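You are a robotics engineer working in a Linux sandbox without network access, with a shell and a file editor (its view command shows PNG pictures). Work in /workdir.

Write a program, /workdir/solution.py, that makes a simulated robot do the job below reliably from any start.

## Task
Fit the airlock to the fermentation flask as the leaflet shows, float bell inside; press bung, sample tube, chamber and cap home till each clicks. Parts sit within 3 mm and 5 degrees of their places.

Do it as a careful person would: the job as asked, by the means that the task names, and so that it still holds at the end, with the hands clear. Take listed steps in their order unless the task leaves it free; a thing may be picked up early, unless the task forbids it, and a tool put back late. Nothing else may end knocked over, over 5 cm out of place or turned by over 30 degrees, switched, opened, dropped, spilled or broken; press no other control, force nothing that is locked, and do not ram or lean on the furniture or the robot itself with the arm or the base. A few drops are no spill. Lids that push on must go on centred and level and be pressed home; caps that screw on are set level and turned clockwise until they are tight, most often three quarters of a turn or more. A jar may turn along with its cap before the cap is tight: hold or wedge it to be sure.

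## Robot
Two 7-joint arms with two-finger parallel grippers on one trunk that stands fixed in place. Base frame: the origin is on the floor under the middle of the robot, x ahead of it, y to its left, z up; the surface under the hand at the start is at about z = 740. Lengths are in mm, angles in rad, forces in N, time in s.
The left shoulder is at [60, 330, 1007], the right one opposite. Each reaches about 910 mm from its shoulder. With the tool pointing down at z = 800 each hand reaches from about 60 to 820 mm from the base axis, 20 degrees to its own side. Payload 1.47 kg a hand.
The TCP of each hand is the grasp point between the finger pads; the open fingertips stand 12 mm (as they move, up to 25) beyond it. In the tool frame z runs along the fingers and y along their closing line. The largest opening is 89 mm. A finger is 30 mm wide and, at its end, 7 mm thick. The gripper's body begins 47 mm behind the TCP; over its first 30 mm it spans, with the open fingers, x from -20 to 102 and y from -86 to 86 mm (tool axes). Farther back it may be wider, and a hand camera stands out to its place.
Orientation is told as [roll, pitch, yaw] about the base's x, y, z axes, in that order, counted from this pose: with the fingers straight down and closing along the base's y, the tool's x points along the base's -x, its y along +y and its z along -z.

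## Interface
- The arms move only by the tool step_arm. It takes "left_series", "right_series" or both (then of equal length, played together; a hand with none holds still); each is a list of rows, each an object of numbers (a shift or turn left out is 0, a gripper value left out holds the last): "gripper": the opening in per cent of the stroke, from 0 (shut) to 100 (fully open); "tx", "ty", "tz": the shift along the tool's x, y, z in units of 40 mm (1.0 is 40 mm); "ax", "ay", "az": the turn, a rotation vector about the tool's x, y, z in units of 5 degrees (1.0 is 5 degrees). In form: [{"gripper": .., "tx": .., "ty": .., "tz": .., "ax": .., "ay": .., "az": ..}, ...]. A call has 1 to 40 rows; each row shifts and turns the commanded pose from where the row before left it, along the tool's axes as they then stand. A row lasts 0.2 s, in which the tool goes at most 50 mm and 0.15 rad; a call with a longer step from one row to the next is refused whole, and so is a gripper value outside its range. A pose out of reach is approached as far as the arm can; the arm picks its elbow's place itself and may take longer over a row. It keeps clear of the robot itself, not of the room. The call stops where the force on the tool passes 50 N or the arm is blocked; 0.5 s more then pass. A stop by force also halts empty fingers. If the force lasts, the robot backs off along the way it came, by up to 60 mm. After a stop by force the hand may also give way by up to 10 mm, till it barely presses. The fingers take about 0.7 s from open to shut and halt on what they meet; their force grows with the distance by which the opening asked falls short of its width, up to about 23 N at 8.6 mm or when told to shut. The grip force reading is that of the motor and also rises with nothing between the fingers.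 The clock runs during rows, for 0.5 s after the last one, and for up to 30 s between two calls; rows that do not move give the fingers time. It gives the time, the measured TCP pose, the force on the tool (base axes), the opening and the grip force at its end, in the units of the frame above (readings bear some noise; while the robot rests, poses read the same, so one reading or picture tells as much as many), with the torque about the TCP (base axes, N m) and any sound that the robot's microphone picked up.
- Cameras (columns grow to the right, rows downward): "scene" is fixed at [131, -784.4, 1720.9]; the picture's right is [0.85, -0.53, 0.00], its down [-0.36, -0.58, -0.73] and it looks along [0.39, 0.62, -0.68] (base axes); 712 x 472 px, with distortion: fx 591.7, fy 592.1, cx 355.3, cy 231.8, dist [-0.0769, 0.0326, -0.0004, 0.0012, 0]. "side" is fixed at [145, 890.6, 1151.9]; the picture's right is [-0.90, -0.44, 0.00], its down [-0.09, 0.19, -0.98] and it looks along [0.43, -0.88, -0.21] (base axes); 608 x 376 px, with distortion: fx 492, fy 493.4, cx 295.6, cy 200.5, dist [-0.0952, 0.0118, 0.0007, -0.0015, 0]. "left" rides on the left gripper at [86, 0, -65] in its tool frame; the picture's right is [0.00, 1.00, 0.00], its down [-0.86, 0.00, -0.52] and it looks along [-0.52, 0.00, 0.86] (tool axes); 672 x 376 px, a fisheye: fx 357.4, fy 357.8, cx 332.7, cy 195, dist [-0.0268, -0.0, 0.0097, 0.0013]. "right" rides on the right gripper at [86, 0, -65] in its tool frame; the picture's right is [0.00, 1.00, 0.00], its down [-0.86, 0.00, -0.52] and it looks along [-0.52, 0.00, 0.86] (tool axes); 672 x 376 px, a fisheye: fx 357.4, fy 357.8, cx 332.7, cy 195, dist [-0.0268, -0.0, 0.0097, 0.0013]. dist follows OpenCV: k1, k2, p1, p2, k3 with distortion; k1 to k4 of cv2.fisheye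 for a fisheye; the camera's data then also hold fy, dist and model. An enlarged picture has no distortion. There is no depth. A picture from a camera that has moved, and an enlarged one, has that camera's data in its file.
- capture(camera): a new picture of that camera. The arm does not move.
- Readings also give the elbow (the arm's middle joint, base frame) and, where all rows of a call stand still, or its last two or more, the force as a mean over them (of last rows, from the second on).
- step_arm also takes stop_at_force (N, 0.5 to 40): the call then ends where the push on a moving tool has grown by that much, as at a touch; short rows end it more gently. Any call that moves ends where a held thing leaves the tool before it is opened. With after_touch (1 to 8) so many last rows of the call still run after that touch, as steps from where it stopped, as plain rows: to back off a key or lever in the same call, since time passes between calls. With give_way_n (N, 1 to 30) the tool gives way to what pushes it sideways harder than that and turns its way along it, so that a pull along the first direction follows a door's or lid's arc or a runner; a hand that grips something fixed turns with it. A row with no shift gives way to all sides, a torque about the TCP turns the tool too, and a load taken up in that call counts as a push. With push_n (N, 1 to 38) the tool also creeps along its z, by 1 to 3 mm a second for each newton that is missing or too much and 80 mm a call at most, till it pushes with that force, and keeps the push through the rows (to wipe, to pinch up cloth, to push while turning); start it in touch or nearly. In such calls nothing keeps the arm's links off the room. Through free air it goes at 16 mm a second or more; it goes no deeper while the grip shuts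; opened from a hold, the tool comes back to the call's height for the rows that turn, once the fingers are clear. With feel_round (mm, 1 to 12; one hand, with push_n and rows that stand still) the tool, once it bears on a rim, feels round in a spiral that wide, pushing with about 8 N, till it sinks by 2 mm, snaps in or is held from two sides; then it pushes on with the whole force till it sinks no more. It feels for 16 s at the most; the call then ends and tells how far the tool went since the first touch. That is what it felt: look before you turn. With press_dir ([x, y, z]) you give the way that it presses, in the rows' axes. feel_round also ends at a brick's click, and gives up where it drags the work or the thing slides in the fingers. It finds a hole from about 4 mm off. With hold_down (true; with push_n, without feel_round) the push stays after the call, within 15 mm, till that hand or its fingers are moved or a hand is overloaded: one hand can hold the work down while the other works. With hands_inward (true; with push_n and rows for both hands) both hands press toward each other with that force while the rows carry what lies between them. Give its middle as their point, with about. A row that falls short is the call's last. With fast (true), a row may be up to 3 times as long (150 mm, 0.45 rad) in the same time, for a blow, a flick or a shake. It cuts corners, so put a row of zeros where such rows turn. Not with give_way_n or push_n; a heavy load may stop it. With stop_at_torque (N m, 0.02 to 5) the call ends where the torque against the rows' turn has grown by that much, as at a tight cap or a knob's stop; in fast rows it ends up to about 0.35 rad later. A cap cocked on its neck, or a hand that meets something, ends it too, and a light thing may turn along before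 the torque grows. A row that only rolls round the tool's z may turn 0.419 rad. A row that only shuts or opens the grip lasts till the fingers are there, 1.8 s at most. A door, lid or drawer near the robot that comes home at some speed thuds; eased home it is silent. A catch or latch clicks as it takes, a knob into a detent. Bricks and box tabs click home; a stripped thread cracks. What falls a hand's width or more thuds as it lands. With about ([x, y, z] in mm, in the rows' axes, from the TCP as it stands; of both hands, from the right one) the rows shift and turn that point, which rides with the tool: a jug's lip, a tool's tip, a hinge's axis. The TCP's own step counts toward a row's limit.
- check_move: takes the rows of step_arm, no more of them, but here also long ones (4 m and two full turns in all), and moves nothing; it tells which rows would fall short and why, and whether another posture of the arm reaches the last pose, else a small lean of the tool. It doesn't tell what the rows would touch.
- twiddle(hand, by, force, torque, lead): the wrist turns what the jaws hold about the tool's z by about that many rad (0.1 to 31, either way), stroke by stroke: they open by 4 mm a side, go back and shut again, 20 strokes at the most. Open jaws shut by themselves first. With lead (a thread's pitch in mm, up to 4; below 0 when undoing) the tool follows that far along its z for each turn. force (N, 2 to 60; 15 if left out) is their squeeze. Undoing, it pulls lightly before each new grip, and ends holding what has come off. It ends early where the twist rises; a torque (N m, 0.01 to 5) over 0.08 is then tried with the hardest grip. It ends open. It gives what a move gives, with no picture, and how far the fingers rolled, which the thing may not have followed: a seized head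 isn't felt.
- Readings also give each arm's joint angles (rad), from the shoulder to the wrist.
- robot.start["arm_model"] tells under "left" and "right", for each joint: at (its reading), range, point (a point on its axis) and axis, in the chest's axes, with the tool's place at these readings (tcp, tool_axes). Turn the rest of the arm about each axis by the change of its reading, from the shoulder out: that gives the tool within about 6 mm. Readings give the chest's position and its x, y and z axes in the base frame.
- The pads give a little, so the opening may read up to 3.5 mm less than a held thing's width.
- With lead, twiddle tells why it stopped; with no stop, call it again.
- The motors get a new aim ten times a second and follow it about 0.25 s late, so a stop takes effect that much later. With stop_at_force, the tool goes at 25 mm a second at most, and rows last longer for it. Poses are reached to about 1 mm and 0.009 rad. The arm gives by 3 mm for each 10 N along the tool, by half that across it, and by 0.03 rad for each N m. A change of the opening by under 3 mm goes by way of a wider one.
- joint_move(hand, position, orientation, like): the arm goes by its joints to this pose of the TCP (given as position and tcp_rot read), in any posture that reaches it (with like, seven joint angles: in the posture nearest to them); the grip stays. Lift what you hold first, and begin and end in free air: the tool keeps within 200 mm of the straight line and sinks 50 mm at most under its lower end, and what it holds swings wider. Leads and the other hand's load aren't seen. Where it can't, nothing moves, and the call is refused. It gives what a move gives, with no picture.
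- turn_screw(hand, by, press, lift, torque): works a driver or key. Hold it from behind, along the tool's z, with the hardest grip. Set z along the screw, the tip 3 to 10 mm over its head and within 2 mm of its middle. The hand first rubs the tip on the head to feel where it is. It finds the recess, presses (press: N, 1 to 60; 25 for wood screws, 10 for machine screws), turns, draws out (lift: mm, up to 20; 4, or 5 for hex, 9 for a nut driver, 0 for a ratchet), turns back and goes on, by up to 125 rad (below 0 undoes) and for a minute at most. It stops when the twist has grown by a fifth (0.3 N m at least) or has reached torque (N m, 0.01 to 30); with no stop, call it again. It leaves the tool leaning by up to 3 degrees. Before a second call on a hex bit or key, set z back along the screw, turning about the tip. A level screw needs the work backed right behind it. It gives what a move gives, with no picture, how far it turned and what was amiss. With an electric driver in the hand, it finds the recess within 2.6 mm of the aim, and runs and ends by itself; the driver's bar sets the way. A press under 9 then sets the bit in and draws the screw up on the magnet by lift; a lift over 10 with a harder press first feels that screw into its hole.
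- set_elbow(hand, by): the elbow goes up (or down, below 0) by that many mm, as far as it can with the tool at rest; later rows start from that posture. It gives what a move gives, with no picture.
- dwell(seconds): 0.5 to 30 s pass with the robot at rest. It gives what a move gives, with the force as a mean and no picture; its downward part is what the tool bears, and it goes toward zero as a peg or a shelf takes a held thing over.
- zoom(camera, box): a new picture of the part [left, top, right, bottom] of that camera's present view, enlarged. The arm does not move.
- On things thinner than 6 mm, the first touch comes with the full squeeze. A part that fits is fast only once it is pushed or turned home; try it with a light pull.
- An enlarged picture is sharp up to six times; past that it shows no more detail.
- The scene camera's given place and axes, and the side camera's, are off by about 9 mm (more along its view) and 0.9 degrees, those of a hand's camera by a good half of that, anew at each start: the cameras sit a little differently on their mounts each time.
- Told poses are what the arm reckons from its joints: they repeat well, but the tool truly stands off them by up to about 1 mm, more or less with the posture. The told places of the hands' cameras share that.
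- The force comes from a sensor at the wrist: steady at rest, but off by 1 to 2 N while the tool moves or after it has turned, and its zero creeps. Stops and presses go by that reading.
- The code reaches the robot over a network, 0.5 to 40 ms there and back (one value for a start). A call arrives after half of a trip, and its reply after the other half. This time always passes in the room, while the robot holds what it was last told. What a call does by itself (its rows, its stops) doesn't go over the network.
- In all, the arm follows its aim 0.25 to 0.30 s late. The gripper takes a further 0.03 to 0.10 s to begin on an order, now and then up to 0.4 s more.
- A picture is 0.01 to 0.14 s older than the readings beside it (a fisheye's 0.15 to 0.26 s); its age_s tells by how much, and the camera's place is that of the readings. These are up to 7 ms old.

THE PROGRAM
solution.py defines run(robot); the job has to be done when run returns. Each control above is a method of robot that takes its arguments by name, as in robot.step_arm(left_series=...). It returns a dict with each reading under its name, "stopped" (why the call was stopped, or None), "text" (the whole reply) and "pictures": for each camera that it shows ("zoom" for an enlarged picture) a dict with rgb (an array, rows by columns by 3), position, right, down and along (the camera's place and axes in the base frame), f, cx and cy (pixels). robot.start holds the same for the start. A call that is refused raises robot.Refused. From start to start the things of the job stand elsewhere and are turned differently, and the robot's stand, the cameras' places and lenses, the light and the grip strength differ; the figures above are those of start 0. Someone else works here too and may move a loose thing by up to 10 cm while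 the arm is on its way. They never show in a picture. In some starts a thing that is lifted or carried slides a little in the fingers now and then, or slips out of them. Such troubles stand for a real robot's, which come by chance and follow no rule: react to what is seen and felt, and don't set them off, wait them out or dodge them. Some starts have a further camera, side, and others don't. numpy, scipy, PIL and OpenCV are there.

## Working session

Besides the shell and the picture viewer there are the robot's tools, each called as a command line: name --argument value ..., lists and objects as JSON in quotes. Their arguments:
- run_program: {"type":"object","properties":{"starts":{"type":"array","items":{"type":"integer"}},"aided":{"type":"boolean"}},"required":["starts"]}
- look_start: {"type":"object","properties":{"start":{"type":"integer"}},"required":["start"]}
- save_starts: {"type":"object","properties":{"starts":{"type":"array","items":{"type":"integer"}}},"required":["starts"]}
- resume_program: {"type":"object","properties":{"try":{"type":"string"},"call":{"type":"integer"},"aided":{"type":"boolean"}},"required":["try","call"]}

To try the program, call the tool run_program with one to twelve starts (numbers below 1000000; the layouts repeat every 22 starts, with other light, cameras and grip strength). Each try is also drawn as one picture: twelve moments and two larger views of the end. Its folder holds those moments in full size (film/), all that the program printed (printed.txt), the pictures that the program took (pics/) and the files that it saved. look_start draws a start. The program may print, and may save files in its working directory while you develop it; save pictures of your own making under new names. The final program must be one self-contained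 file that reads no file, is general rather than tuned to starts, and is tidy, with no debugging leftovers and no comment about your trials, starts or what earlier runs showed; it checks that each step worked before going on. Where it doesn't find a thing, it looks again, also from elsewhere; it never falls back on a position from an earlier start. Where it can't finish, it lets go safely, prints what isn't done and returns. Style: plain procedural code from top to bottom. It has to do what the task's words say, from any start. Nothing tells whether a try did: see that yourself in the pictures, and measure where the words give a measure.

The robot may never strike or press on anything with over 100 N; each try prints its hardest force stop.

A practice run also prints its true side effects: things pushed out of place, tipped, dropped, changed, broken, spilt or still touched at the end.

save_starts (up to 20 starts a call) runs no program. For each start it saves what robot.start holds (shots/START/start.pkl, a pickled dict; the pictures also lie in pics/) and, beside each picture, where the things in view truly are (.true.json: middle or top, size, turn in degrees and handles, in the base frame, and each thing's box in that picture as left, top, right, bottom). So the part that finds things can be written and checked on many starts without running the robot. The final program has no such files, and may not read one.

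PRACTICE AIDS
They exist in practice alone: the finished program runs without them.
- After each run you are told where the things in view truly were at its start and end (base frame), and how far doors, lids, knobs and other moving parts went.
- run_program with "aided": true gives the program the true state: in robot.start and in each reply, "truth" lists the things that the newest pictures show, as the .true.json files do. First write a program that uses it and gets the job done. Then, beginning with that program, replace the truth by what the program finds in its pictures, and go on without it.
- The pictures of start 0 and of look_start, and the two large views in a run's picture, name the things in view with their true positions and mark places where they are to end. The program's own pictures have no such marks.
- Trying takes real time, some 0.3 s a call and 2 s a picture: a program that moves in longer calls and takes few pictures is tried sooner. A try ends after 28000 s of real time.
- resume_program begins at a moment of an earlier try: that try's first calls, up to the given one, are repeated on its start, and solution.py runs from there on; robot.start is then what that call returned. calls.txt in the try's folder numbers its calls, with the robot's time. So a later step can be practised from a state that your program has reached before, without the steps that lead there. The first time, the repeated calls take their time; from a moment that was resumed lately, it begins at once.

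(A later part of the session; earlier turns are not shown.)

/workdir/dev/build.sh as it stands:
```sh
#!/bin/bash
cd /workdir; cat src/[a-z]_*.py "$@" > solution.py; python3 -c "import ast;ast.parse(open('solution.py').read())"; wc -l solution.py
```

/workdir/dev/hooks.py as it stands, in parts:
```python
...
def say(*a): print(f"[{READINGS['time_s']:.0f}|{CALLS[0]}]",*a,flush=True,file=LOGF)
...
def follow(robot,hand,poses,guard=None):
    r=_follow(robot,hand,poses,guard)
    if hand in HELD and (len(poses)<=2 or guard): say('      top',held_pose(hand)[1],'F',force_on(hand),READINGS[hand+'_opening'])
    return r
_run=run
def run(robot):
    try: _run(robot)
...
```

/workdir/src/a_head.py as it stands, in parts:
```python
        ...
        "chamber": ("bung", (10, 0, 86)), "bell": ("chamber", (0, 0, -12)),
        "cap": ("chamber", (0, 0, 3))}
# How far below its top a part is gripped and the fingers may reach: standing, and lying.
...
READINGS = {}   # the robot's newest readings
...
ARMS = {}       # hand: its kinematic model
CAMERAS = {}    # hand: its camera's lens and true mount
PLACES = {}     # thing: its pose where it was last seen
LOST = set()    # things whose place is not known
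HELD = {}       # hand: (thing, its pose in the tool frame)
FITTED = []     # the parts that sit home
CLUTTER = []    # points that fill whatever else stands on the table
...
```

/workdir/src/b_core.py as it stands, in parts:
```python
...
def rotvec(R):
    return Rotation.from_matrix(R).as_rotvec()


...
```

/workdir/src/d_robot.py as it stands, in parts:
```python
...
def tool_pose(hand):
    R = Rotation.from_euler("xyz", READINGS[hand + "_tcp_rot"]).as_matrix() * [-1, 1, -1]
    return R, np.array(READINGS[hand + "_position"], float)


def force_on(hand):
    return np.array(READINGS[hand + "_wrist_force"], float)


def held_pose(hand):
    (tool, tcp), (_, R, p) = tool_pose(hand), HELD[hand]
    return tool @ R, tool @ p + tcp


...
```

```bash
cd /workdir && grep -n -A60 "assemble \['bell" runs/014_start3/log.txt | head -120; cat dev/summ.py; python3 dev/summ.py
```

```text
107:[176|133] assemble ['bell'] ->  cpu 2.1
108-[176|133] find_lost [] ->  cpu 0.0
109-[176|133] plan_grasp ['cap'] -> ('left', np.int64(15), 20) cpu 0.7
110-[183|136]    fit48 cap 0.97 n230 [791.1 126.7 753.1] d[-0.3  2.  -0. ] tilt 0.2 err [-0.9 -0.4  0.6] tilt 0 cpu 0.1
111-[185|138]    fit49 cap 0.90 n233 [791.3 126.4 753.7] d[ 0.2 -0.2  0.6] tilt 0.3 err [-0.8 -0.6  1.2] tilt 0 cpu 0.1
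112-[187|140]    fit50 cap 0.89 n232 [791.4 126.7 753.5] d[ 0.2  0.3 -0.1] tilt 0.3 err [-0.6 -0.3  1. ] tilt 0 cpu 0.1
113-[192|145] TROUBLE in grip the arm does not reach its aim
114-[195|146] find_lost [] ->  cpu 0.0
115-[195|146] plan_grasp ['cap'] -> ('left', np.int64(15), 20) cpu 0.7
116-[199|149]    fit51 cap 0.96 n230 [791.3 126.1 753.4] d[-0.1 -0.6 -0.1] tilt 0.3 err [-0.7 -0.9  0.9] tilt 0 cpu 0.1
117-[201|151]    fit52 cap 0.88 n233 [791.1 126.4 753.6] d[-0.1  0.3  0.2] tilt 0.3 err [-0.9 -0.6  1.1] tilt 0 cpu 0.1
118-[203|153]    fit53 cap 0.89 n233 [791.1 126.6 753.3] d[-0.   0.2 -0.3] tilt 0.2 err [-0.9 -0.5  0.8] tilt 0 cpu 0.1
119-[208|158] TROUBLE in grip the arm does not reach its aim
120-[212|159] find_lost [] ->  cpu 0.0
121-[212|159] plan_grasp ['cap'] -> ('left', np.int64(15), 20) cpu 0.7
122-[217|163]    fit54 cap 0.97 n230 [791.2 126.2 753.4] d[ 0.1 -0.3  0.1] tilt 0.3 err [-0.8 -0.8  0.9] tilt 0 cpu 0.1
123-[219|165]    fit55 cap 0.90 n232 [791.4 126.3 753.7] d[0.2 0.1 0.4] tilt 0.3 err [-0.6 -0.7  1.2] tilt 0 cpu 0.1
124-[221|167]    fit56 cap 0.89 n232 [791.8 126.4 754.4] d[0.4 0.1 0.7] tilt 0.3 err [-0.2 -0.6  1.9] tilt 0 cpu 0.1
125-[228|172] grip ['cap'] -> left cpu 1.2
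126-[231|173]       top [792.2 126.3 805.7] F [0.3 0.4 0.4] 41.1
127-[231|174]    fit57 cap 0.88 n216 [791.4 126.3 804.8] d[-0.7  0.  -1. ] tilt 0.4 err [-0.6 -0.7  0.3] tilt 0 cpu 0.2
128-[231|174] lift ['left'] ->  cpu 0.2
129-[237|176]       top [ 586.1  266.5 1055.1] F [ 0.2  0.2 -0.3] 41.1
130-[237|177]    fit58 cap 0.93 n214 [ 587.   266.5 1055. ] d[ 0.8  0.  -0. ] tilt 3.9 err [-0.5 -0.5  0.5] tilt 4 cpu 0.1
131-[237|178]    fit59 flask 0.93 n120 [633.  256.7 904.1] d[ 1.  -0.5 -0.1] tilt 0.0 err [ 0.  -1.3 -0.4] tilt 0 cpu 0.1
132-[237|179]    fit60 chamber 0.84 n455 [ 630.3  267.1 1007.2] d[-1.   0.4 -0.1] tilt 0.6 err [-1.1 -1.2  0.2] tilt 0 cpu 0.1
133-[240|180]       top [ 614.9  267.6 1028.3] F [0.2 0.3 0.2] 41.1
134-[240|181]    fit61 cap 0.88 n214 [ 614.9  267.6 1028.3] d[ 0. -0.  0.] tilt 0.5 err [-0.  -0.4  0.8] tilt 1 cpu 0.1
135-[240|182]    fit62 chamber 0.84 n337 [ 630.2  267.2 1007.4] d[-0.2  0.1  0.2] tilt 0.4 err [-0.9 -1.1  0.4] tilt 0 cpu 0.1
136-[242|183]       top [ 629.3  266.9 1025.5] F [-0.2 -0.1 -0.1] 41.1
137-[242|183] line_up ['left'] ->  cpu 0.9
138-[243|184]       top [ 630.5  267.6 1012.6] F [-0.4 -0.2  4.3] 41.1
139-[244|185]       top [ 630.7  267.5 1012.6] F [-1.1 -0.1  5.2] 41.1
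140-[245|186]       top [ 630.5  267.5 1012.5] F [-0.7 -0.3  7.2] 41.1
141-[246|187]       top [ 630.9  267.4 1012.5] F [-2.1  0.2  8.3] 41.1
142-[247|188]       top [ 630.9  267.4 1012.3] F [-1.8 -0.2 10.6] 41.1
143-[248|189]    HEARD snap
144-[248|189]       top [ 630.7  267.4 1011.5] F [-2.3  0.  11.3] 41.1
145-[248|189] press_home ['left'] -> True cpu 0.0
146-[251|192]    fit63 cap 1.00 n229 [ 630.   267.2 1011.4] d[-0.2 -0.   1. ] tilt 0.3 err [-1.  -0.8 -0.1] tilt 0 cpu 0.1
147-[251|192] insert ['left'] ->  cpu 0.2
148-[251|192] assemble ['cap'] ->  cpu 4.9
149-[256|193] END ['bung', 'tube', 'chamber', 'bell', 'cap'] cpu 20
import pickle,json,glob,sys
for i in range(40):
    try: s=pickle.load(open(f'shots/{i}/start.pkl','rb'))
    except: continue
    th={}
    for f in glob.glob(f'shots/{i}/pics/*.true.json'):
        for t in json.load(open(f))['things']: th[t['name']]=t
    print(i,list(s['pictures']),s['left_position'],s['right_position'],s['chest position'], s['pictures']['scene']['position'])
    print('    ',' | '.join(f"{n.split()[-1]} {[int(x) for x in th[n]['centre']]} {int(th[n]['yaw'])}" for n in ['fermentation flask','float bell','silicone bung','sample tube','airlock chamber','airlock cap','tube stand'] if n in th))
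    print('    ',[ (n,[int(x) for x in t['centre']]) for n,t in th.items() if n not in ['fermentation flask','float bell','silicone bung','sample tube','airlock chamber','airlock cap','tube stand']][:3], [th[n]['size'] for n in ['fermentation flask','silicone bung','sample tube','airlock chamber']])
0 ['scene', 'right', 'left', 'side'] [403.9, 535.2, 1083.1] [392.9, -245.1, 1118.0] [-0.1, 0.1, 1007.2] [ 131.  -784.4 1720.9]
     flask [541, -215, 822] 152 | bell [642, 46, 757] 11 | bung [671, 136, 756] 34 | tube [709, -167, 825] -100 | chamber [696, -236, 909] -100 | cap [689, -84, 746] -94 | stand [703, -201, 807] -100
     [('clamp nut', [590, 615, 748]), ('gas sachet', [625, 380, 792]), ('culture dish', [615, 510, 747])] [[129.0, 129.0, 165.0], [52.0, 52.0, 32.0], [12.0, 12.0, 144.0], [35.0, 35.0, 104.0]]
1 ['scene', 'right', 'left', 'side'] [328.8, 211.8, 1126.8] [386.1, -562.3, 1149.2] [-0.1, 0.0, 1007.0] [ 443.3  583.6 1720.2]
     flask [712, 152, 822] 119 | bell [777, 324, 757] 44 | bung [528, 127, 756] 102 | tube [603, -24, 825] -83 | chamber [611, -93, 909] -83 | cap [814, -198, 746] -171
     [] [[129.0, 129.0, 165.0], [52.0, 52.0, 32.0], [12.0, 12.0, 144.0], [35.0, 35.0, 104.0]]
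2 ['scene', 'right', 'left', 'side'] [391.3, 14.6, 1132.4] [357.5, -293.6, 1103.6] [-0.2, 0.1, 1006.8] [ 360.3 -742.3 1459.7]
     flask [417, -159, 822] 13 | bell [637, 217, 757] 180 | bung [700, -38, 756] 82 | tube [582, -200, 825] -52 | chamber [625, -255, 909] -52 | cap [730, -128, 746] 139 | stand [603, -227, 807] -52
     [] [[129.0, 129.0, 165.0], [52.0, 52.0, 32.0], [12.0, 12.0, 144.0], [35.0, 35.0, 104.0]]
3 ['scene', 'right', 'left', 'side'] [471.9, 466.9, 1097.2] [391.8, -12.6, 1145.9] [-0.0, -0.0, 1007.0] [ 369.8 -420.3 1628.5]
     flask [633, 258, 822] -100 | bell [793, 273, 757] 158 | bung [464, 312, 756] 131 | tube [626, -52, 825] -85 | chamber [631, -122, 909] -85 | cap [792, 127, 746] -62 | stand [629, -87, 807] -85
     [('gas sachet', [625, 580, 792]), ('sachet stand', [625, 580, 755]), ('culture dish', [615, 710, 747])] [[129.0, 129.0, 165.0], [52.0, 52.0, 32.0], [12.0, 12.0, 144.0], [35.0, 35.0, 104.0]]
4 ['scene', 'right', 'left', 'side'] [321.8, 223.2, 1177.2] [460.3, -50.6, 1108.6] [0.0, 0.0, 1007.1] [ 169.7  602.7 1516.5]
     flask [674, 365, 822] -115 | bell [476, 219, 757] 88 | bung [623, 145, 756] -155 | tube [619, -48, 825] -84 | chamber [627, -117, 909] -84 | cap [737, -35, 746] 1 | stand [623, -82, 807] -84
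     [] [[129.0, 129.0, 165.0], [52.0, 52.0, 32.0], [12.0, 12.0, 144.0], [35.0, 35.0, 104.0]]
5 ['scene', 'right', 'left', 'side'] [356.2, 163.5, 1161.0] [347.9, -608.5, 1118.7] [0.0, -0.1, 1007.1] [ 146.8  723.2 1870.4]
     flask [624, 16, 822] 102 | bell [610, 299, 757] -113 | bung [748, 143, 756] 21 | tube [659, -154, 825] -96 | chamber [652, -224, 909] -96 | cap [570, 219, 746] 144
     [] [[129.0, 129.0, 165.0], [52.0, 52.0, 32.0], [12.0, 12.0, 144.0], [35.0, 35.0, 104.0]]
6 ['scene', 'right', 'left', 'side'] [411.5, 212.0, 1089.3] [350.8, -174.1, 1117.3] [-0.0, -0.1, 1007.1] [ 345.6  710.7 1454.6]
     flask [701, 40, 822] -63 | bell [533, 25, 757] -91 | bung [416, 216, 756] -133 | tube [632, -211, 825] -110 | chamber [608, -277, 909] -110 | cap [464, -105, 746] -164 | stand [620, -244, 807] -110
     [('gas sachet', [525, 430, 792]), ('sachet stand', [525, 430, 755])] [[129.0, 129.0, 165.0], [52.0, 52.0, 32.0], [12.0, 12.0, 144.0], [35.0, 35.0, 104.0]]
7 ['scene', 'right', 'left', 'side'] [370.0, 126.9, 1086.2] [344.2, -186.5, 1177.4] [-0.0, -0.2, 1006.8] [ 369.   564.7 1495.4]
     flask [722, -76, 822] 93 | bell [696, 33, 757] -133 | bung [722, 220, 756] -171 | tube [666, -187, 825] -86 | chamber [671, -257, 909] -86 | cap [480, 46, 746] 179
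     [('gas sachet', [575, 380, 792])] [[129.0, 129.0, 165.0], [52.0, 52.0, 32.0], [12.0, 12.0, 144.0], [35.0, 35.0, 104.0]]
8 ['scene', 'right', 'left', 'side'] [367.8, 281.2, 1115.1] [380.8, -90.6, 1156.9] [-0.1, 0.0, 1006.9] [ 321.8  486.8 1684.4]
     flask [595, 117, 822] -86 | bell [554, 249, 757] -165 | bung [670, 340, 756] 114 | tube [626, -125, 825] -106 | chamber [606, -192, 909] -106 | cap [683, -23, 746] -96 | stand [616, -158, 807] -106
     [] [[129.0, 129.0, 165.0], [52.0, 52.0, 32.0], [12.0, 12.0, 144.0], [35.0, 35.0, 104.0]]
9 ['scene', 'right', 'left', 'side'] [376.0, 108.9, 1181.1] [330.3, -210.6, 1128.6] [-0.0, -0.0, 1007.0] [ 294.1  618.  1459.6]
     flask [705, -40, 822] 64 | bell [565, 257, 757] -127 | bung [510, -7, 756] -142 | tube [683, -214, 825] -63 | chamber [715, -276, 909] -63 | cap [716, 115, 746] 13
     [] [[129.0, 129.0, 165.0], [52.0, 52.0, 32.0], [12.0, 12.0, 144.0], [35.0, 35.0, 104.0]]
10 ['scene', 'right', 'left', 'side'] [372.2, 121.3, 1121.4] [335.9, -201.4, 1142.8] [0.0, -0.1, 1007.0] [ 393.1  640.3 1955.9]
     flask [523, -135, 822] -178 | bell [784, 12, 757] -154 | bung [584, 54, 756] -40 | tube [657, -66, 825] -83 | chamber [665, -135, 909] -83 | cap [740, -255, 746] -100
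     [] [[129.0, 129.0, 165.0], [52.0, 52.0, 32.0], [12.0, 12.0, 144.0], [35.0, 35.0, 104.0]]
11 ['scene', 'right', 'left', 'side'] [376.7, 108.1, 1112.5] [410.7, -213.1, 1095.9] [0.1, -0.0, 1007.2] [ 652.1  631.9 1489.6]
     flask [468, 97, 822] -133 | bell [590, -29, 757] -98 | bung [437, -111, 756] 54 | tube [596, -147, 825] -103 | chamber [581, -215, 909] -103 | cap [632, 30, 746] -106 | stand [589, -181, 807] -103
     [] [[129.0, 129.0, 165.0], [52.0, 52.0, 32.0], [12.0, 12.0, 144.0], [35.0, 35.0, 104.0]]
12 ['scene', 'right', 'left', 'side'] [322.3, 632.7, 1120.0] [376.9, -105.0, 1169.4] [0.0, 0.1, 1007.1] [ 425.9  809.7 1714.1]
     flask [612, 85, 822] -60 | bell [679, 259, 757] -46 | bung [758, 269, 756] 73 | tube [603, -94, 825] -67 | chamber [631, -158, 909] -67 | cap [775, 46, 746] -124 | stand [617, -126, 807] -67
     [] [[129.0, 129.0, 165.0], [52.0, 52.0, 32.0], [12.0, 12.0, 144.0], [35.0, 35.0, 104.0]]
13 ['scene', 'right', 'left', 'side'] [404.8, 224.6, 1181.3] [464.1, -651.8, 1105.4] [0.2, -0.1, 1007.0] [ 328.9  702.  1449.9]
     flask [642, 86, 822] -117 | bell [679, 236, 757] -173 | bung [693, 319, 756] -113 | tube [679, -219, 825] -77 | chamber [695, -287, 909] -77 | cap [504, 61, 746] 12
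     [] [[129.0, 129.0, 165.0], [52.0, 52.0, 32.0], [12.0, 12.0, 144.0], [35.0, 35.0, 104.0]]
14 ['scene', 'right', 'left', 'side'] [423.5, 401.0, 1150.8] [390.6, -25.2, 1096.9] [-0.2, 0.2, 1006.9] [ 354.1 -438.9 1397.2]
     flask [537, 370, 822] 75 | bell [653, 281, 757] 62 | bung [521, 228, 756] -109 | tube [636, 111, 825] -83 | chamber [644, 42, 909] -83 | cap [623, 210, 746] 34 | stand [640, 76, 807] -83
     [('gas sachet', [575, 580, 792])] [[129.0, 129.0, 165.0], [52.0, 52.0, 32.0], [12.0, 12.0, 144.0], [35.0, 35.0, 104.0]]
15 ['scene', 'right', 'left', 'side'] [344.1, 186.3, 1112.1] [383.2, -566.8, 1150.6] [-0.2, -0.1, 1006.9] [ 255.9 -631.3 1710.5]
     flask [591, 117, 822] 150 | bell [666, -52, 757] 108 | bung [621, 279, 756] -100 | tube [734, -144, 825] -95 | chamber [727, -214, 909] -95 | cap [635, -185, 746] 156
     [] [[129.0, 129.0, 165.0], [52.0, 52.0, 32.0], [12.0, 12.0, 144.0], [35.0, 35.0, 104.0]]
16 ['scene', 'right', 'left', 'side'] [384.0, 77.1, 1145.7] [381.4, -260.8, 1113.5] [-0.0, -0.1, 1007.0] [ 347.4  658.5 1440.5]
     flask [649, -105, 822] 7 | bell [538, 87, 757] 158 | bung [448, 169, 756] 69 | tube [581, -244, 825] -103 | chamber [565, -312, 909] -103 | cap [529, -1, 746] -136 | stand [573, -278, 807] -103
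     [] [[129.0, 129.0, 165.0], [52.0, 52.0, 32.0], [12.0, 12.0, 144.0], [35.0, 35.0, 104.0]]
17 ['scene', 'right', 'left', 'side'] [349.0, 178.4, 1158.9] [376.9, -106.3, 1153.8] [0.0, -0.3, 1007.0] [ 178.9 -560.7 1535.8]
     flask [718, 212, 822] 176 | bell [574, 5, 757] 97 | bung [478, 88, 756] 81 | tube [601, -156, 825] -75 | chamber [620, -223, 909] -75 | cap [404, 38, 746] -163 | stand [611, -190, 807] -75
     [] [[129.0, 129.0, 165.0], [52.0, 52.0, 32.0], [12.0, 12.0, 144.0], [35.0, 35.0, 104.0]]
18 ['scene', 'right', 'left', 'side'] [375.9, 107.8, 1149.1] [362.3, -148.5, 1159.6] [-0.0, 0.1, 1007.0] [ 324.7  467.1 1611. ]
     flask [595, -6, 822] 82 | bell [658, 185, 757] -1 | bung [552, 186, 756] 79 | tube [570, -276, 825] -97 | chamber [562, -345, 909] -97 | cap [381, -127, 746] -178 | stand [566, -311, 807] -97
     [] [[129.0, 129.0, 165.0], [52.0, 52.0, 32.0], [12.0, 12.0, 144.0], [35.0, 35.0, 104.0]]
19 ['scene', 'right', 'left', 'side'] [374.4, 113.9, 1160.1] [346.9, -182.0, 1136.7] [0.1, 0.1, 1006.9] [ 291.4  638.5 1428.9]
     flask [566, -95, 822] 160 | bell [432, -114, 757] -89 | bung [749, 134, 756] -49 | tube [719, -201, 825] -101 | chamber [706, -270, 909] -101 | cap [432, -236, 746] -76
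     [] [[129.0, 129.0, 165.0], [52.0, 52.0, 32.0], [12.0, 12.0, 144.0], [35.0, 35.0, 104.0]]
20 ['scene', 'right', 'left', 'side'] [369.3, 132.1, 1091.8] [357.4, -598.3, 1164.2] [-0.0, 0.0, 1007.1] [ 338.7  524.7 1636.1]
     flask [653, 1, 822] -130 | bell [521, -25, 757] -164 | bung [706, 258, 756] 143 | tube [717, -155, 825] -115 | chamber [687, -218, 909] -115 | cap [356, 34, 746] 121
     [] [[129.0, 129.0, 165.0], [52.0, 52.0, 32.0], [12.0, 12.0, 144.0], [35.0, 35.0, 104.0]]
21 ['scene', 'right', 'left', 'side'] [410.4, 215.7, 1129.8] [351.6, -604.3, 1166.8] [0.1, -0.0, 1006.9] [ 322.4 -711.1 1724.4]
     flask [698, 54, 822] -91 | bell [593, -65, 757] 179 | bung [616, 166, 756] 170 | tube [584, -216, 825] -89 | chamber [585, -286, 909] -89 | cap [465, -54, 746] -52
     [('gas sachet', [625, 380, 792])] [[129.0, 129.0, 165.0], [52.0, 52.0, 32.0], [12.0, 12.0, 144.0], [35.0, 35.0, 104.0]]
22 ['scene', 'right', 'left', 'side'] [381.3, 87.5, 1172.3] [392.5, -244.7, 1112.1] [-0.1, -0.1, 1007.1] [ 194.2 -844.  1787.2]
     flask [541, -215, 822] 152 | bell [642, 46, 757] 11 | bung [671, 136, 756] 34 | tube [709, -167, 825] -100 | chamber [696, -236, 909] -100 | cap [689, -84, 746] -94 | stand [703, -201, 807] -100
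     [] [[129.0, 129.0, 165.0], [52.0, 52.0, 32.0], [12.0, 12.0, 144.0], [35.0, 35.0, 104.0]]
23 ['scene', 'right', 'left', 'side'] [379.6, 265.0, 1106.3] [386.1, -562.6, 1132.8] [0.0, -0.2, 1006.9] [ 406.1  892.2 1904.3]
     flask [712, 152, 822] 119 | bell [777, 324, 757] 44 | bung [528, 127, 756] 102 | tube [603, -24, 825] -83 | chamber [611, -93, 909] -83 | cap [814, -198, 746] -171
     [] [[129.0, 129.0, 165.0], [52.0, 52.0, 32.0], [12.0, 12.0, 144.0], [35.0, 35.0, 104.0]]
24 ['scene', 'right', 'left', 'side'] [386.3, 63.1, 1098.7] [348.3, -304.9, 1125.6] [0.1, 0.0, 1006.9] [ 371.6 -532.  1683.2]
     flask [417, -159, 822] 13 | bell [637, 217, 757] 180 | bung [700, -38, 756] 82 | tube [582, -200, 825] -52 | chamber [625, -255, 909] -52 | cap [730, -128, 746] 139 | stand [603, -227, 807] -52
     [] [[129.0, 129.0, 165.0], [52.0, 52.0, 32.0], [12.0, 12.0, 144.0], [35.0, 35.0, 104.0]]
25 ['scene', 'right', 'left', 'side'] [337.8, 315.7, 1118.6] [391.5, -11.9, 1181.5] [-0.1, -0.2, 1007.0] [ 224.5  611.2 1677.5]
     flask [633, 258, 822] -100 | bell [793, 273, 757] 158 | bung [464, 312, 756] 131 | tube [626, -52, 825] -85 | chamber [631, -122, 909] -85 | cap [792, 127, 746] -62
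     [] [[129.0, 129.0, 165.0], [52.0, 52.0, 32.0], [12.0, 12.0, 144.0], [35.0, 35.0, 104.0]]
26 ['scene', 'right', 'left', 'side'] [343.7, 310.0, 1113.8] [417.9, -510.0, 1178.8] [-0.1, -0.0, 1007.0] [ 210.  -555.8 1719.7]
     flask [674, 365, 822] -115 | bell [476, 219, 757] 88 | bung [623, 145, 756] -155 | tube [619, -48, 825] -84 | chamber [627, -117, 909] -84 | cap [737, -35, 746] 1
     [] [[129.0, 129.0, 165.0], [52.0, 52.0, 32.0], [12.0, 12.0, 144.0], [35.0, 35.0, 104.0]]
27 ['scene', 'right', 'left', 'side'] [369.7, 130.2, 1130.5] [348.0, -608.6, 1121.1] [0.1, -0.1, 1007.0] [ 315.4  434.1 1708. ]
     flask [624, 16, 822] 102 | bell [610, 299, 757] -113 | bung [748, 143, 756] 21 | tube [659, -154, 825] -96 | chamber [652, -224, 909] -96 | cap [570, 219, 746] 144
     [] [[129.0, 129.0, 165.0], [52.0, 52.0, 32.0], [12.0, 12.0, 144.0], [35.0, 35.0, 104.0]]
28 ['scene', 'right', 'left', 'side'] [355.2, 165.4, 1158.8] [355.2, -600.9, 1167.3] [-0.1, -0.1, 1007.1] [  43.9 1137.8 2025.3]
     flask [701, 40, 822] -63 | bell [533, 25, 757] -91 | bung [416, 216, 756] -133 | tube [632, -211, 825] -110 | chamber [608, -277, 909] -110 | cap [464, -105, 746] -164
     [] [[129.0, 129.0, 165.0], [52.0, 52.0, 32.0], [12.0, 12.0, 144.0], [35.0, 35.0, 104.0]]
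29 ['scene', 'right', 'left', 'side'] [361.5, 150.8, 1102.9] [334.5, -621.9, 1160.3] [0.2, -0.1, 1007.2] [ 161.8  638.1 1923.1]
     flask [722, -76, 822] 93 | bell [696, 33, 757] -133 | bung [722, 220, 756] -171 | tube [666, -187, 825] -86 | chamber [671, -257, 909] -86 | cap [480, 46, 746] 179
     [('gas sachet', [575, 380, 792])] [[129.0, 129.0, 165.0], [52.0, 52.0, 32.0], [12.0, 12.0, 144.0], [35.0, 35.0, 104.0]]
30 ['scene', 'right', 'left', 'side'] [323.0, 222.6, 1176.5] [383.9, -79.1, 1159.4] [0.2, -0.1, 1007.0] [ 349.9 -449.7 1620.6]
     flask [595, 117, 822] -86 | bell [554, 249, 757] -165 | bung [670, 340, 756] 114 | tube [626, -125, 825] -106 | chamber [606, -192, 909] -106 | cap [683, -23, 746] -96 | stand [616, -158, 807] -106
     [] [[129.0, 129.0, 165.0], [52.0, 52.0, 32.0], [12.0, 12.0, 144.0], [35.0, 35.0, 104.0]]
31 ['scene', 'right', 'left', 'side'] [377.3, 105.4, 1114.5] [318.5, -228.1, 1138.0] [-0.1, 0.2, 1007.1] [ 263.8 -470.7 1614.6]
     flask [705, -40, 822] 64 | bell [565, 257, 757] -127 | bung [510, -7, 756] -142 | tube [683, -214, 825] -63 | chamber [715, -276, 909] -63 | cap [716, 115, 746] 13
     [] [[129.0, 129.0, 165.0], [52.0, 52.0, 32.0], [12.0, 12.0, 144.0], [35.0, 35.0, 104.0]]
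32 ['scene', 'right', 'left', 'side'] [381.0, 90.0, 1100.0] [339.2, -194.1, 1173.3] [0.0, 0.1, 1007.1] [ 384.4 -656.  1572.6]
     flask [523, -135, 822] -178 | bell [784, 12, 757] -154 | bung [584, 54, 756] -40 | tube [657, -66, 825] -83 | chamber [665, -135, 909] -83 | cap [740, -255, 746] -100 | stand [661, -101, 807] -83
     [] [[129.0, 129.0, 165.0], [52.0, 52.0, 32.0], [12.0, 12.0, 144.0], [35.0, 35.0, 104.0]]
33 ['scene', 'right', 'left', 'side'] [359.5, 155.0, 1135.0] [330.6, -210.4, 1166.4] [0.0, -0.1, 1007.0] [   1.8 -927.1 1578. ]
     flask [468, 97, 822] -133 | bell [590, -29, 757] -98 | bung [437, -111, 756] 54 | tube [596, -147, 825] -103 | chamber [581, -215, 909] -103 | cap [632, 30, 746] -106 | stand [589, -181, 807] -103
     [] [[129.0, 129.0, 165.0], [52.0, 52.0, 32.0], [12.0, 12.0, 144.0], [35.0, 35.0, 104.0]]
34 ['scene', 'right', 'left', 'side'] [337.4, 198.3, 1161.9] [366.0, -138.2, 1184.2] [0.0, -0.0, 1007.0] [ 620.3  682.6 1579.2]
     flask [612, 85, 822] -60 | bell [679, 259, 757] -46 | bung [758, 269, 756] 73 | tube [603, -94, 825] -67 | chamber [631, -158, 909] -67 | cap [775, 46, 746] -124
     [] [[129.0, 129.0, 165.0], [52.0, 52.0, 32.0], [12.0, 12.0, 144.0], [35.0, 35.0, 104.0]]
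35 ['scene', 'right', 'left', 'side'] [337.3, 198.2, 1182.8] [463.3, -651.8, 1149.3] [0.1, -0.1, 1006.9] [ 487.3  673.5 1577.4]
     flask [642, 86, 822] -117 | bell [679, 236, 757] -173 | bung [693, 319, 756] -113 | tube [679, -219, 825] -77 | chamber [695, -287, 909] -77 | cap [504, 61, 746] 12
     [] [[129.0, 129.0, 165.0], [52.0, 52.0, 32.0], [12.0, 12.0, 144.0], [35.0, 35.0, 104.0]]
36 ['scene', 'right', 'left', 'side'] [384.8, 395.3, 1084.3] [463.0, -13.7, 1097.0] [0.0, -0.0, 1007.1] [ 312.7 -412.1 1410.5]
     flask [537, 370, 822] 75 | bell [653, 281, 757] 62 | bung [521, 228, 756] -109 | tube [636, 111, 825] -83 | chamber [644, 42, 909] -83 | cap [623, 210, 746] 34 | stand [640, 76, 807] -83
     [('gas sachet', [575, 580, 792]), ('sachet stand', [575, 580, 755])] [[129.0, 129.0, 165.0], [52.0, 52.0, 32.0], [12.0, 12.0, 144.0], [35.0, 35.0, 104.0]]
37 ['scene', 'right', 'left', 'side'] [345.7, 184.2, 1171.4] [383.2, -566.6, 1129.0] [0.1, 0.0, 1007.1] [ 243.   519.8 1568.7]
     flask [591, 117, 822] 150 | bell [666, -52, 757] 108 | bung [621, 279, 756] -100 | tube [734, -144, 825] -95 | chamber [727, -214, 909] -95 | cap [635, -185, 746] 156
     [] [[129.0, 129.0, 165.0], [52.0, 52.0, 32.0], [12.0, 12.0, 144.0], [35.0, 35.0, 104.0]]
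38 ['scene', 'right', 'left', 'side'] [370.3, 127.5, 1146.7] [383.4, -259.8, 1101.3] [-0.0, 0.0, 1007.0] [ 689.9  574.8 1546.9]
     flask [649, -105, 822] 7 | bell [538, 87, 757] 158 | bung [448, 169, 756] 69 | tube [581, -244, 825] -103 | chamber [565, -312, 909] -103 | cap [529, -1, 746] -136 | stand [573, -278, 807] -103
     [] [[129.0, 129.0, 165.0], [52.0, 52.0, 32.0], [12.0, 12.0, 144.0], [35.0, 35.0, 104.0]]
39 ['scene', 'right', 'left', 'side'] [353.7, 168.5, 1112.4] [382.0, -567.7, 1093.5] [0.1, -0.1, 1006.9] [ 165.7  839.  1863.6]
     flask [718, 212, 822] 176 | bell [574, 5, 757] 97 | bung [478, 88, 756] 81 | tube [601, -156, 825] -75 | chamber [620, -223, 909] -75 | cap [404, 38, 746] -163
     [] [[129.0, 129.0, 165.0], [52.0, 52.0, 32.0], [12.0, 12.0, 144.0], [35.0, 35.0, 104.0]]
```

```bash
cd /workdir && sed -n 134,150p runs/014_start3/calls.txt | cut -c1-400; sed -n 36,46p runs/014_start2/calls.txt | cut -c1-300; cat runs/014_start2/printed.txt
```

```text
134 177.7 s step_arm
135 182.7 s step_arm
136 182.7 s zoom
137 185.0 s step_arm
138 185.1 s zoom
139 186.6 s step_arm
140 186.6 s zoom
141 187.5 s step_arm
142 188.5 s step_arm
143 189.5 s step_arm
144 190.5 s step_arm
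145 191.5 s step_arm
146 195.3 s step_arm
147 196.8 s step_arm
148 199.1 s step_arm
149 199.1 s zoom
150 201.4 s step_arm
36 43.2 s step_arm
37 44.2 s step_arm
38 45.2 s step_arm
39 46.7 s step_arm
40 49.5 s step_arm
41 49.5 s zoom
42 52.1 s step_arm
43 54.7 s step_arm
44 57.2 s step_arm
45 57.2 s capture
46 57.3 s zoom
bung: stopped in row 9 (right hand): the held thing left the tool; the commanded pose is now the measured one
bung: no hand can take the bung to the flask
bung: no hand can take the bung to the flask
Not done: bung, tube, chamber, bell, cap - the bung would not go in
RESULT []
```

View /workdir/runs/014_start2/film.png

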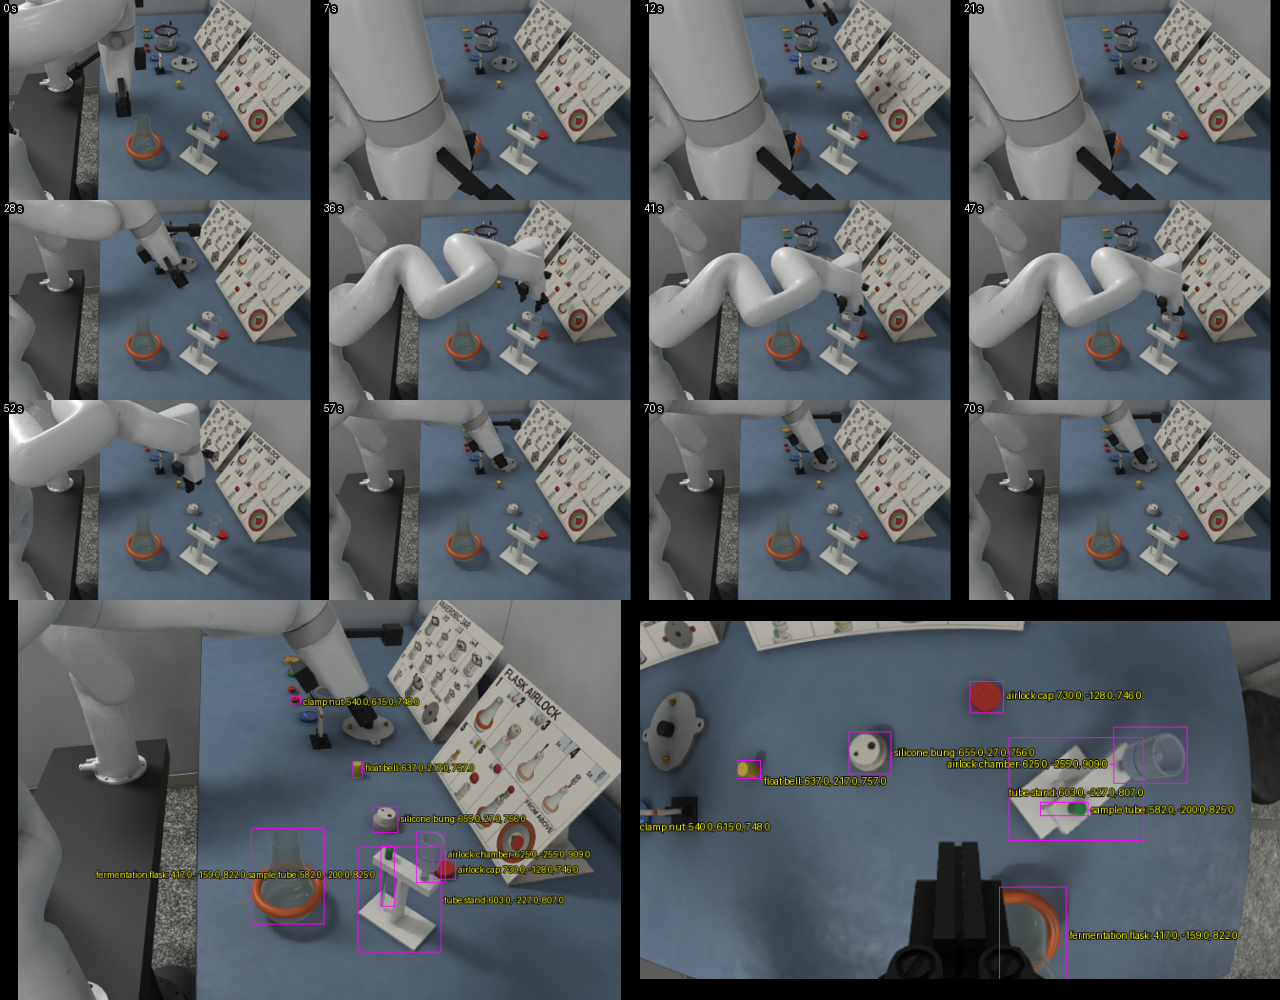

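```bash
cd /workdir && sed -i 's/"cap": ("chamber", (0, 0, 3))}/"cap": ("chamber", (0, 0, 4.5))}/' src/a_head.py && python3 - <<'E'
s=open('dev/hooks.py').read()
s=s.replace("""    if hand in HELD and (len(poses)<=2 or guard): say('      top',held_pose(hand)[1],'F',force_on(hand),READINGS[hand+'_opening'])
""","""    if hand in HELD and (len(poses)<=2 or guard): say('      top',held_pose(hand)[1],'F',force_on(hand),READINGS[hand+'_opening'])
    elif len(poses)<=2 or guard: say('      tcp',tool_pose(hand)[1],'miss',tool_pose(hand)[1]-poses[-1][1],1e3*rotvec(tool_pose(hand)[0]@poses[-1][0].T),'F',force_on(hand),'q',np.array(READINGS[hand+'_joint angles']))
""")
s=s.replace("_run=run\n","""_find_lost=find_lost
def find_lost(robot,*a,**k):
    pickle.dump((READINGS['time_s'],ARMS,{h:{k:v for k,v in c.items()} for h,c in CAMERAS.items()},PLACES,LOST,HELD,FITTED,CLUTTER),open(f'state{CALLS[0]:03d}.pkl','wb'))
    return _find_lost(robot,*a,**k)
_run=run
""")
open('dev/hooks.py','w').write(s)
E
dev/build.sh dev/hooks.py
```

```text
1265 solution.py
```

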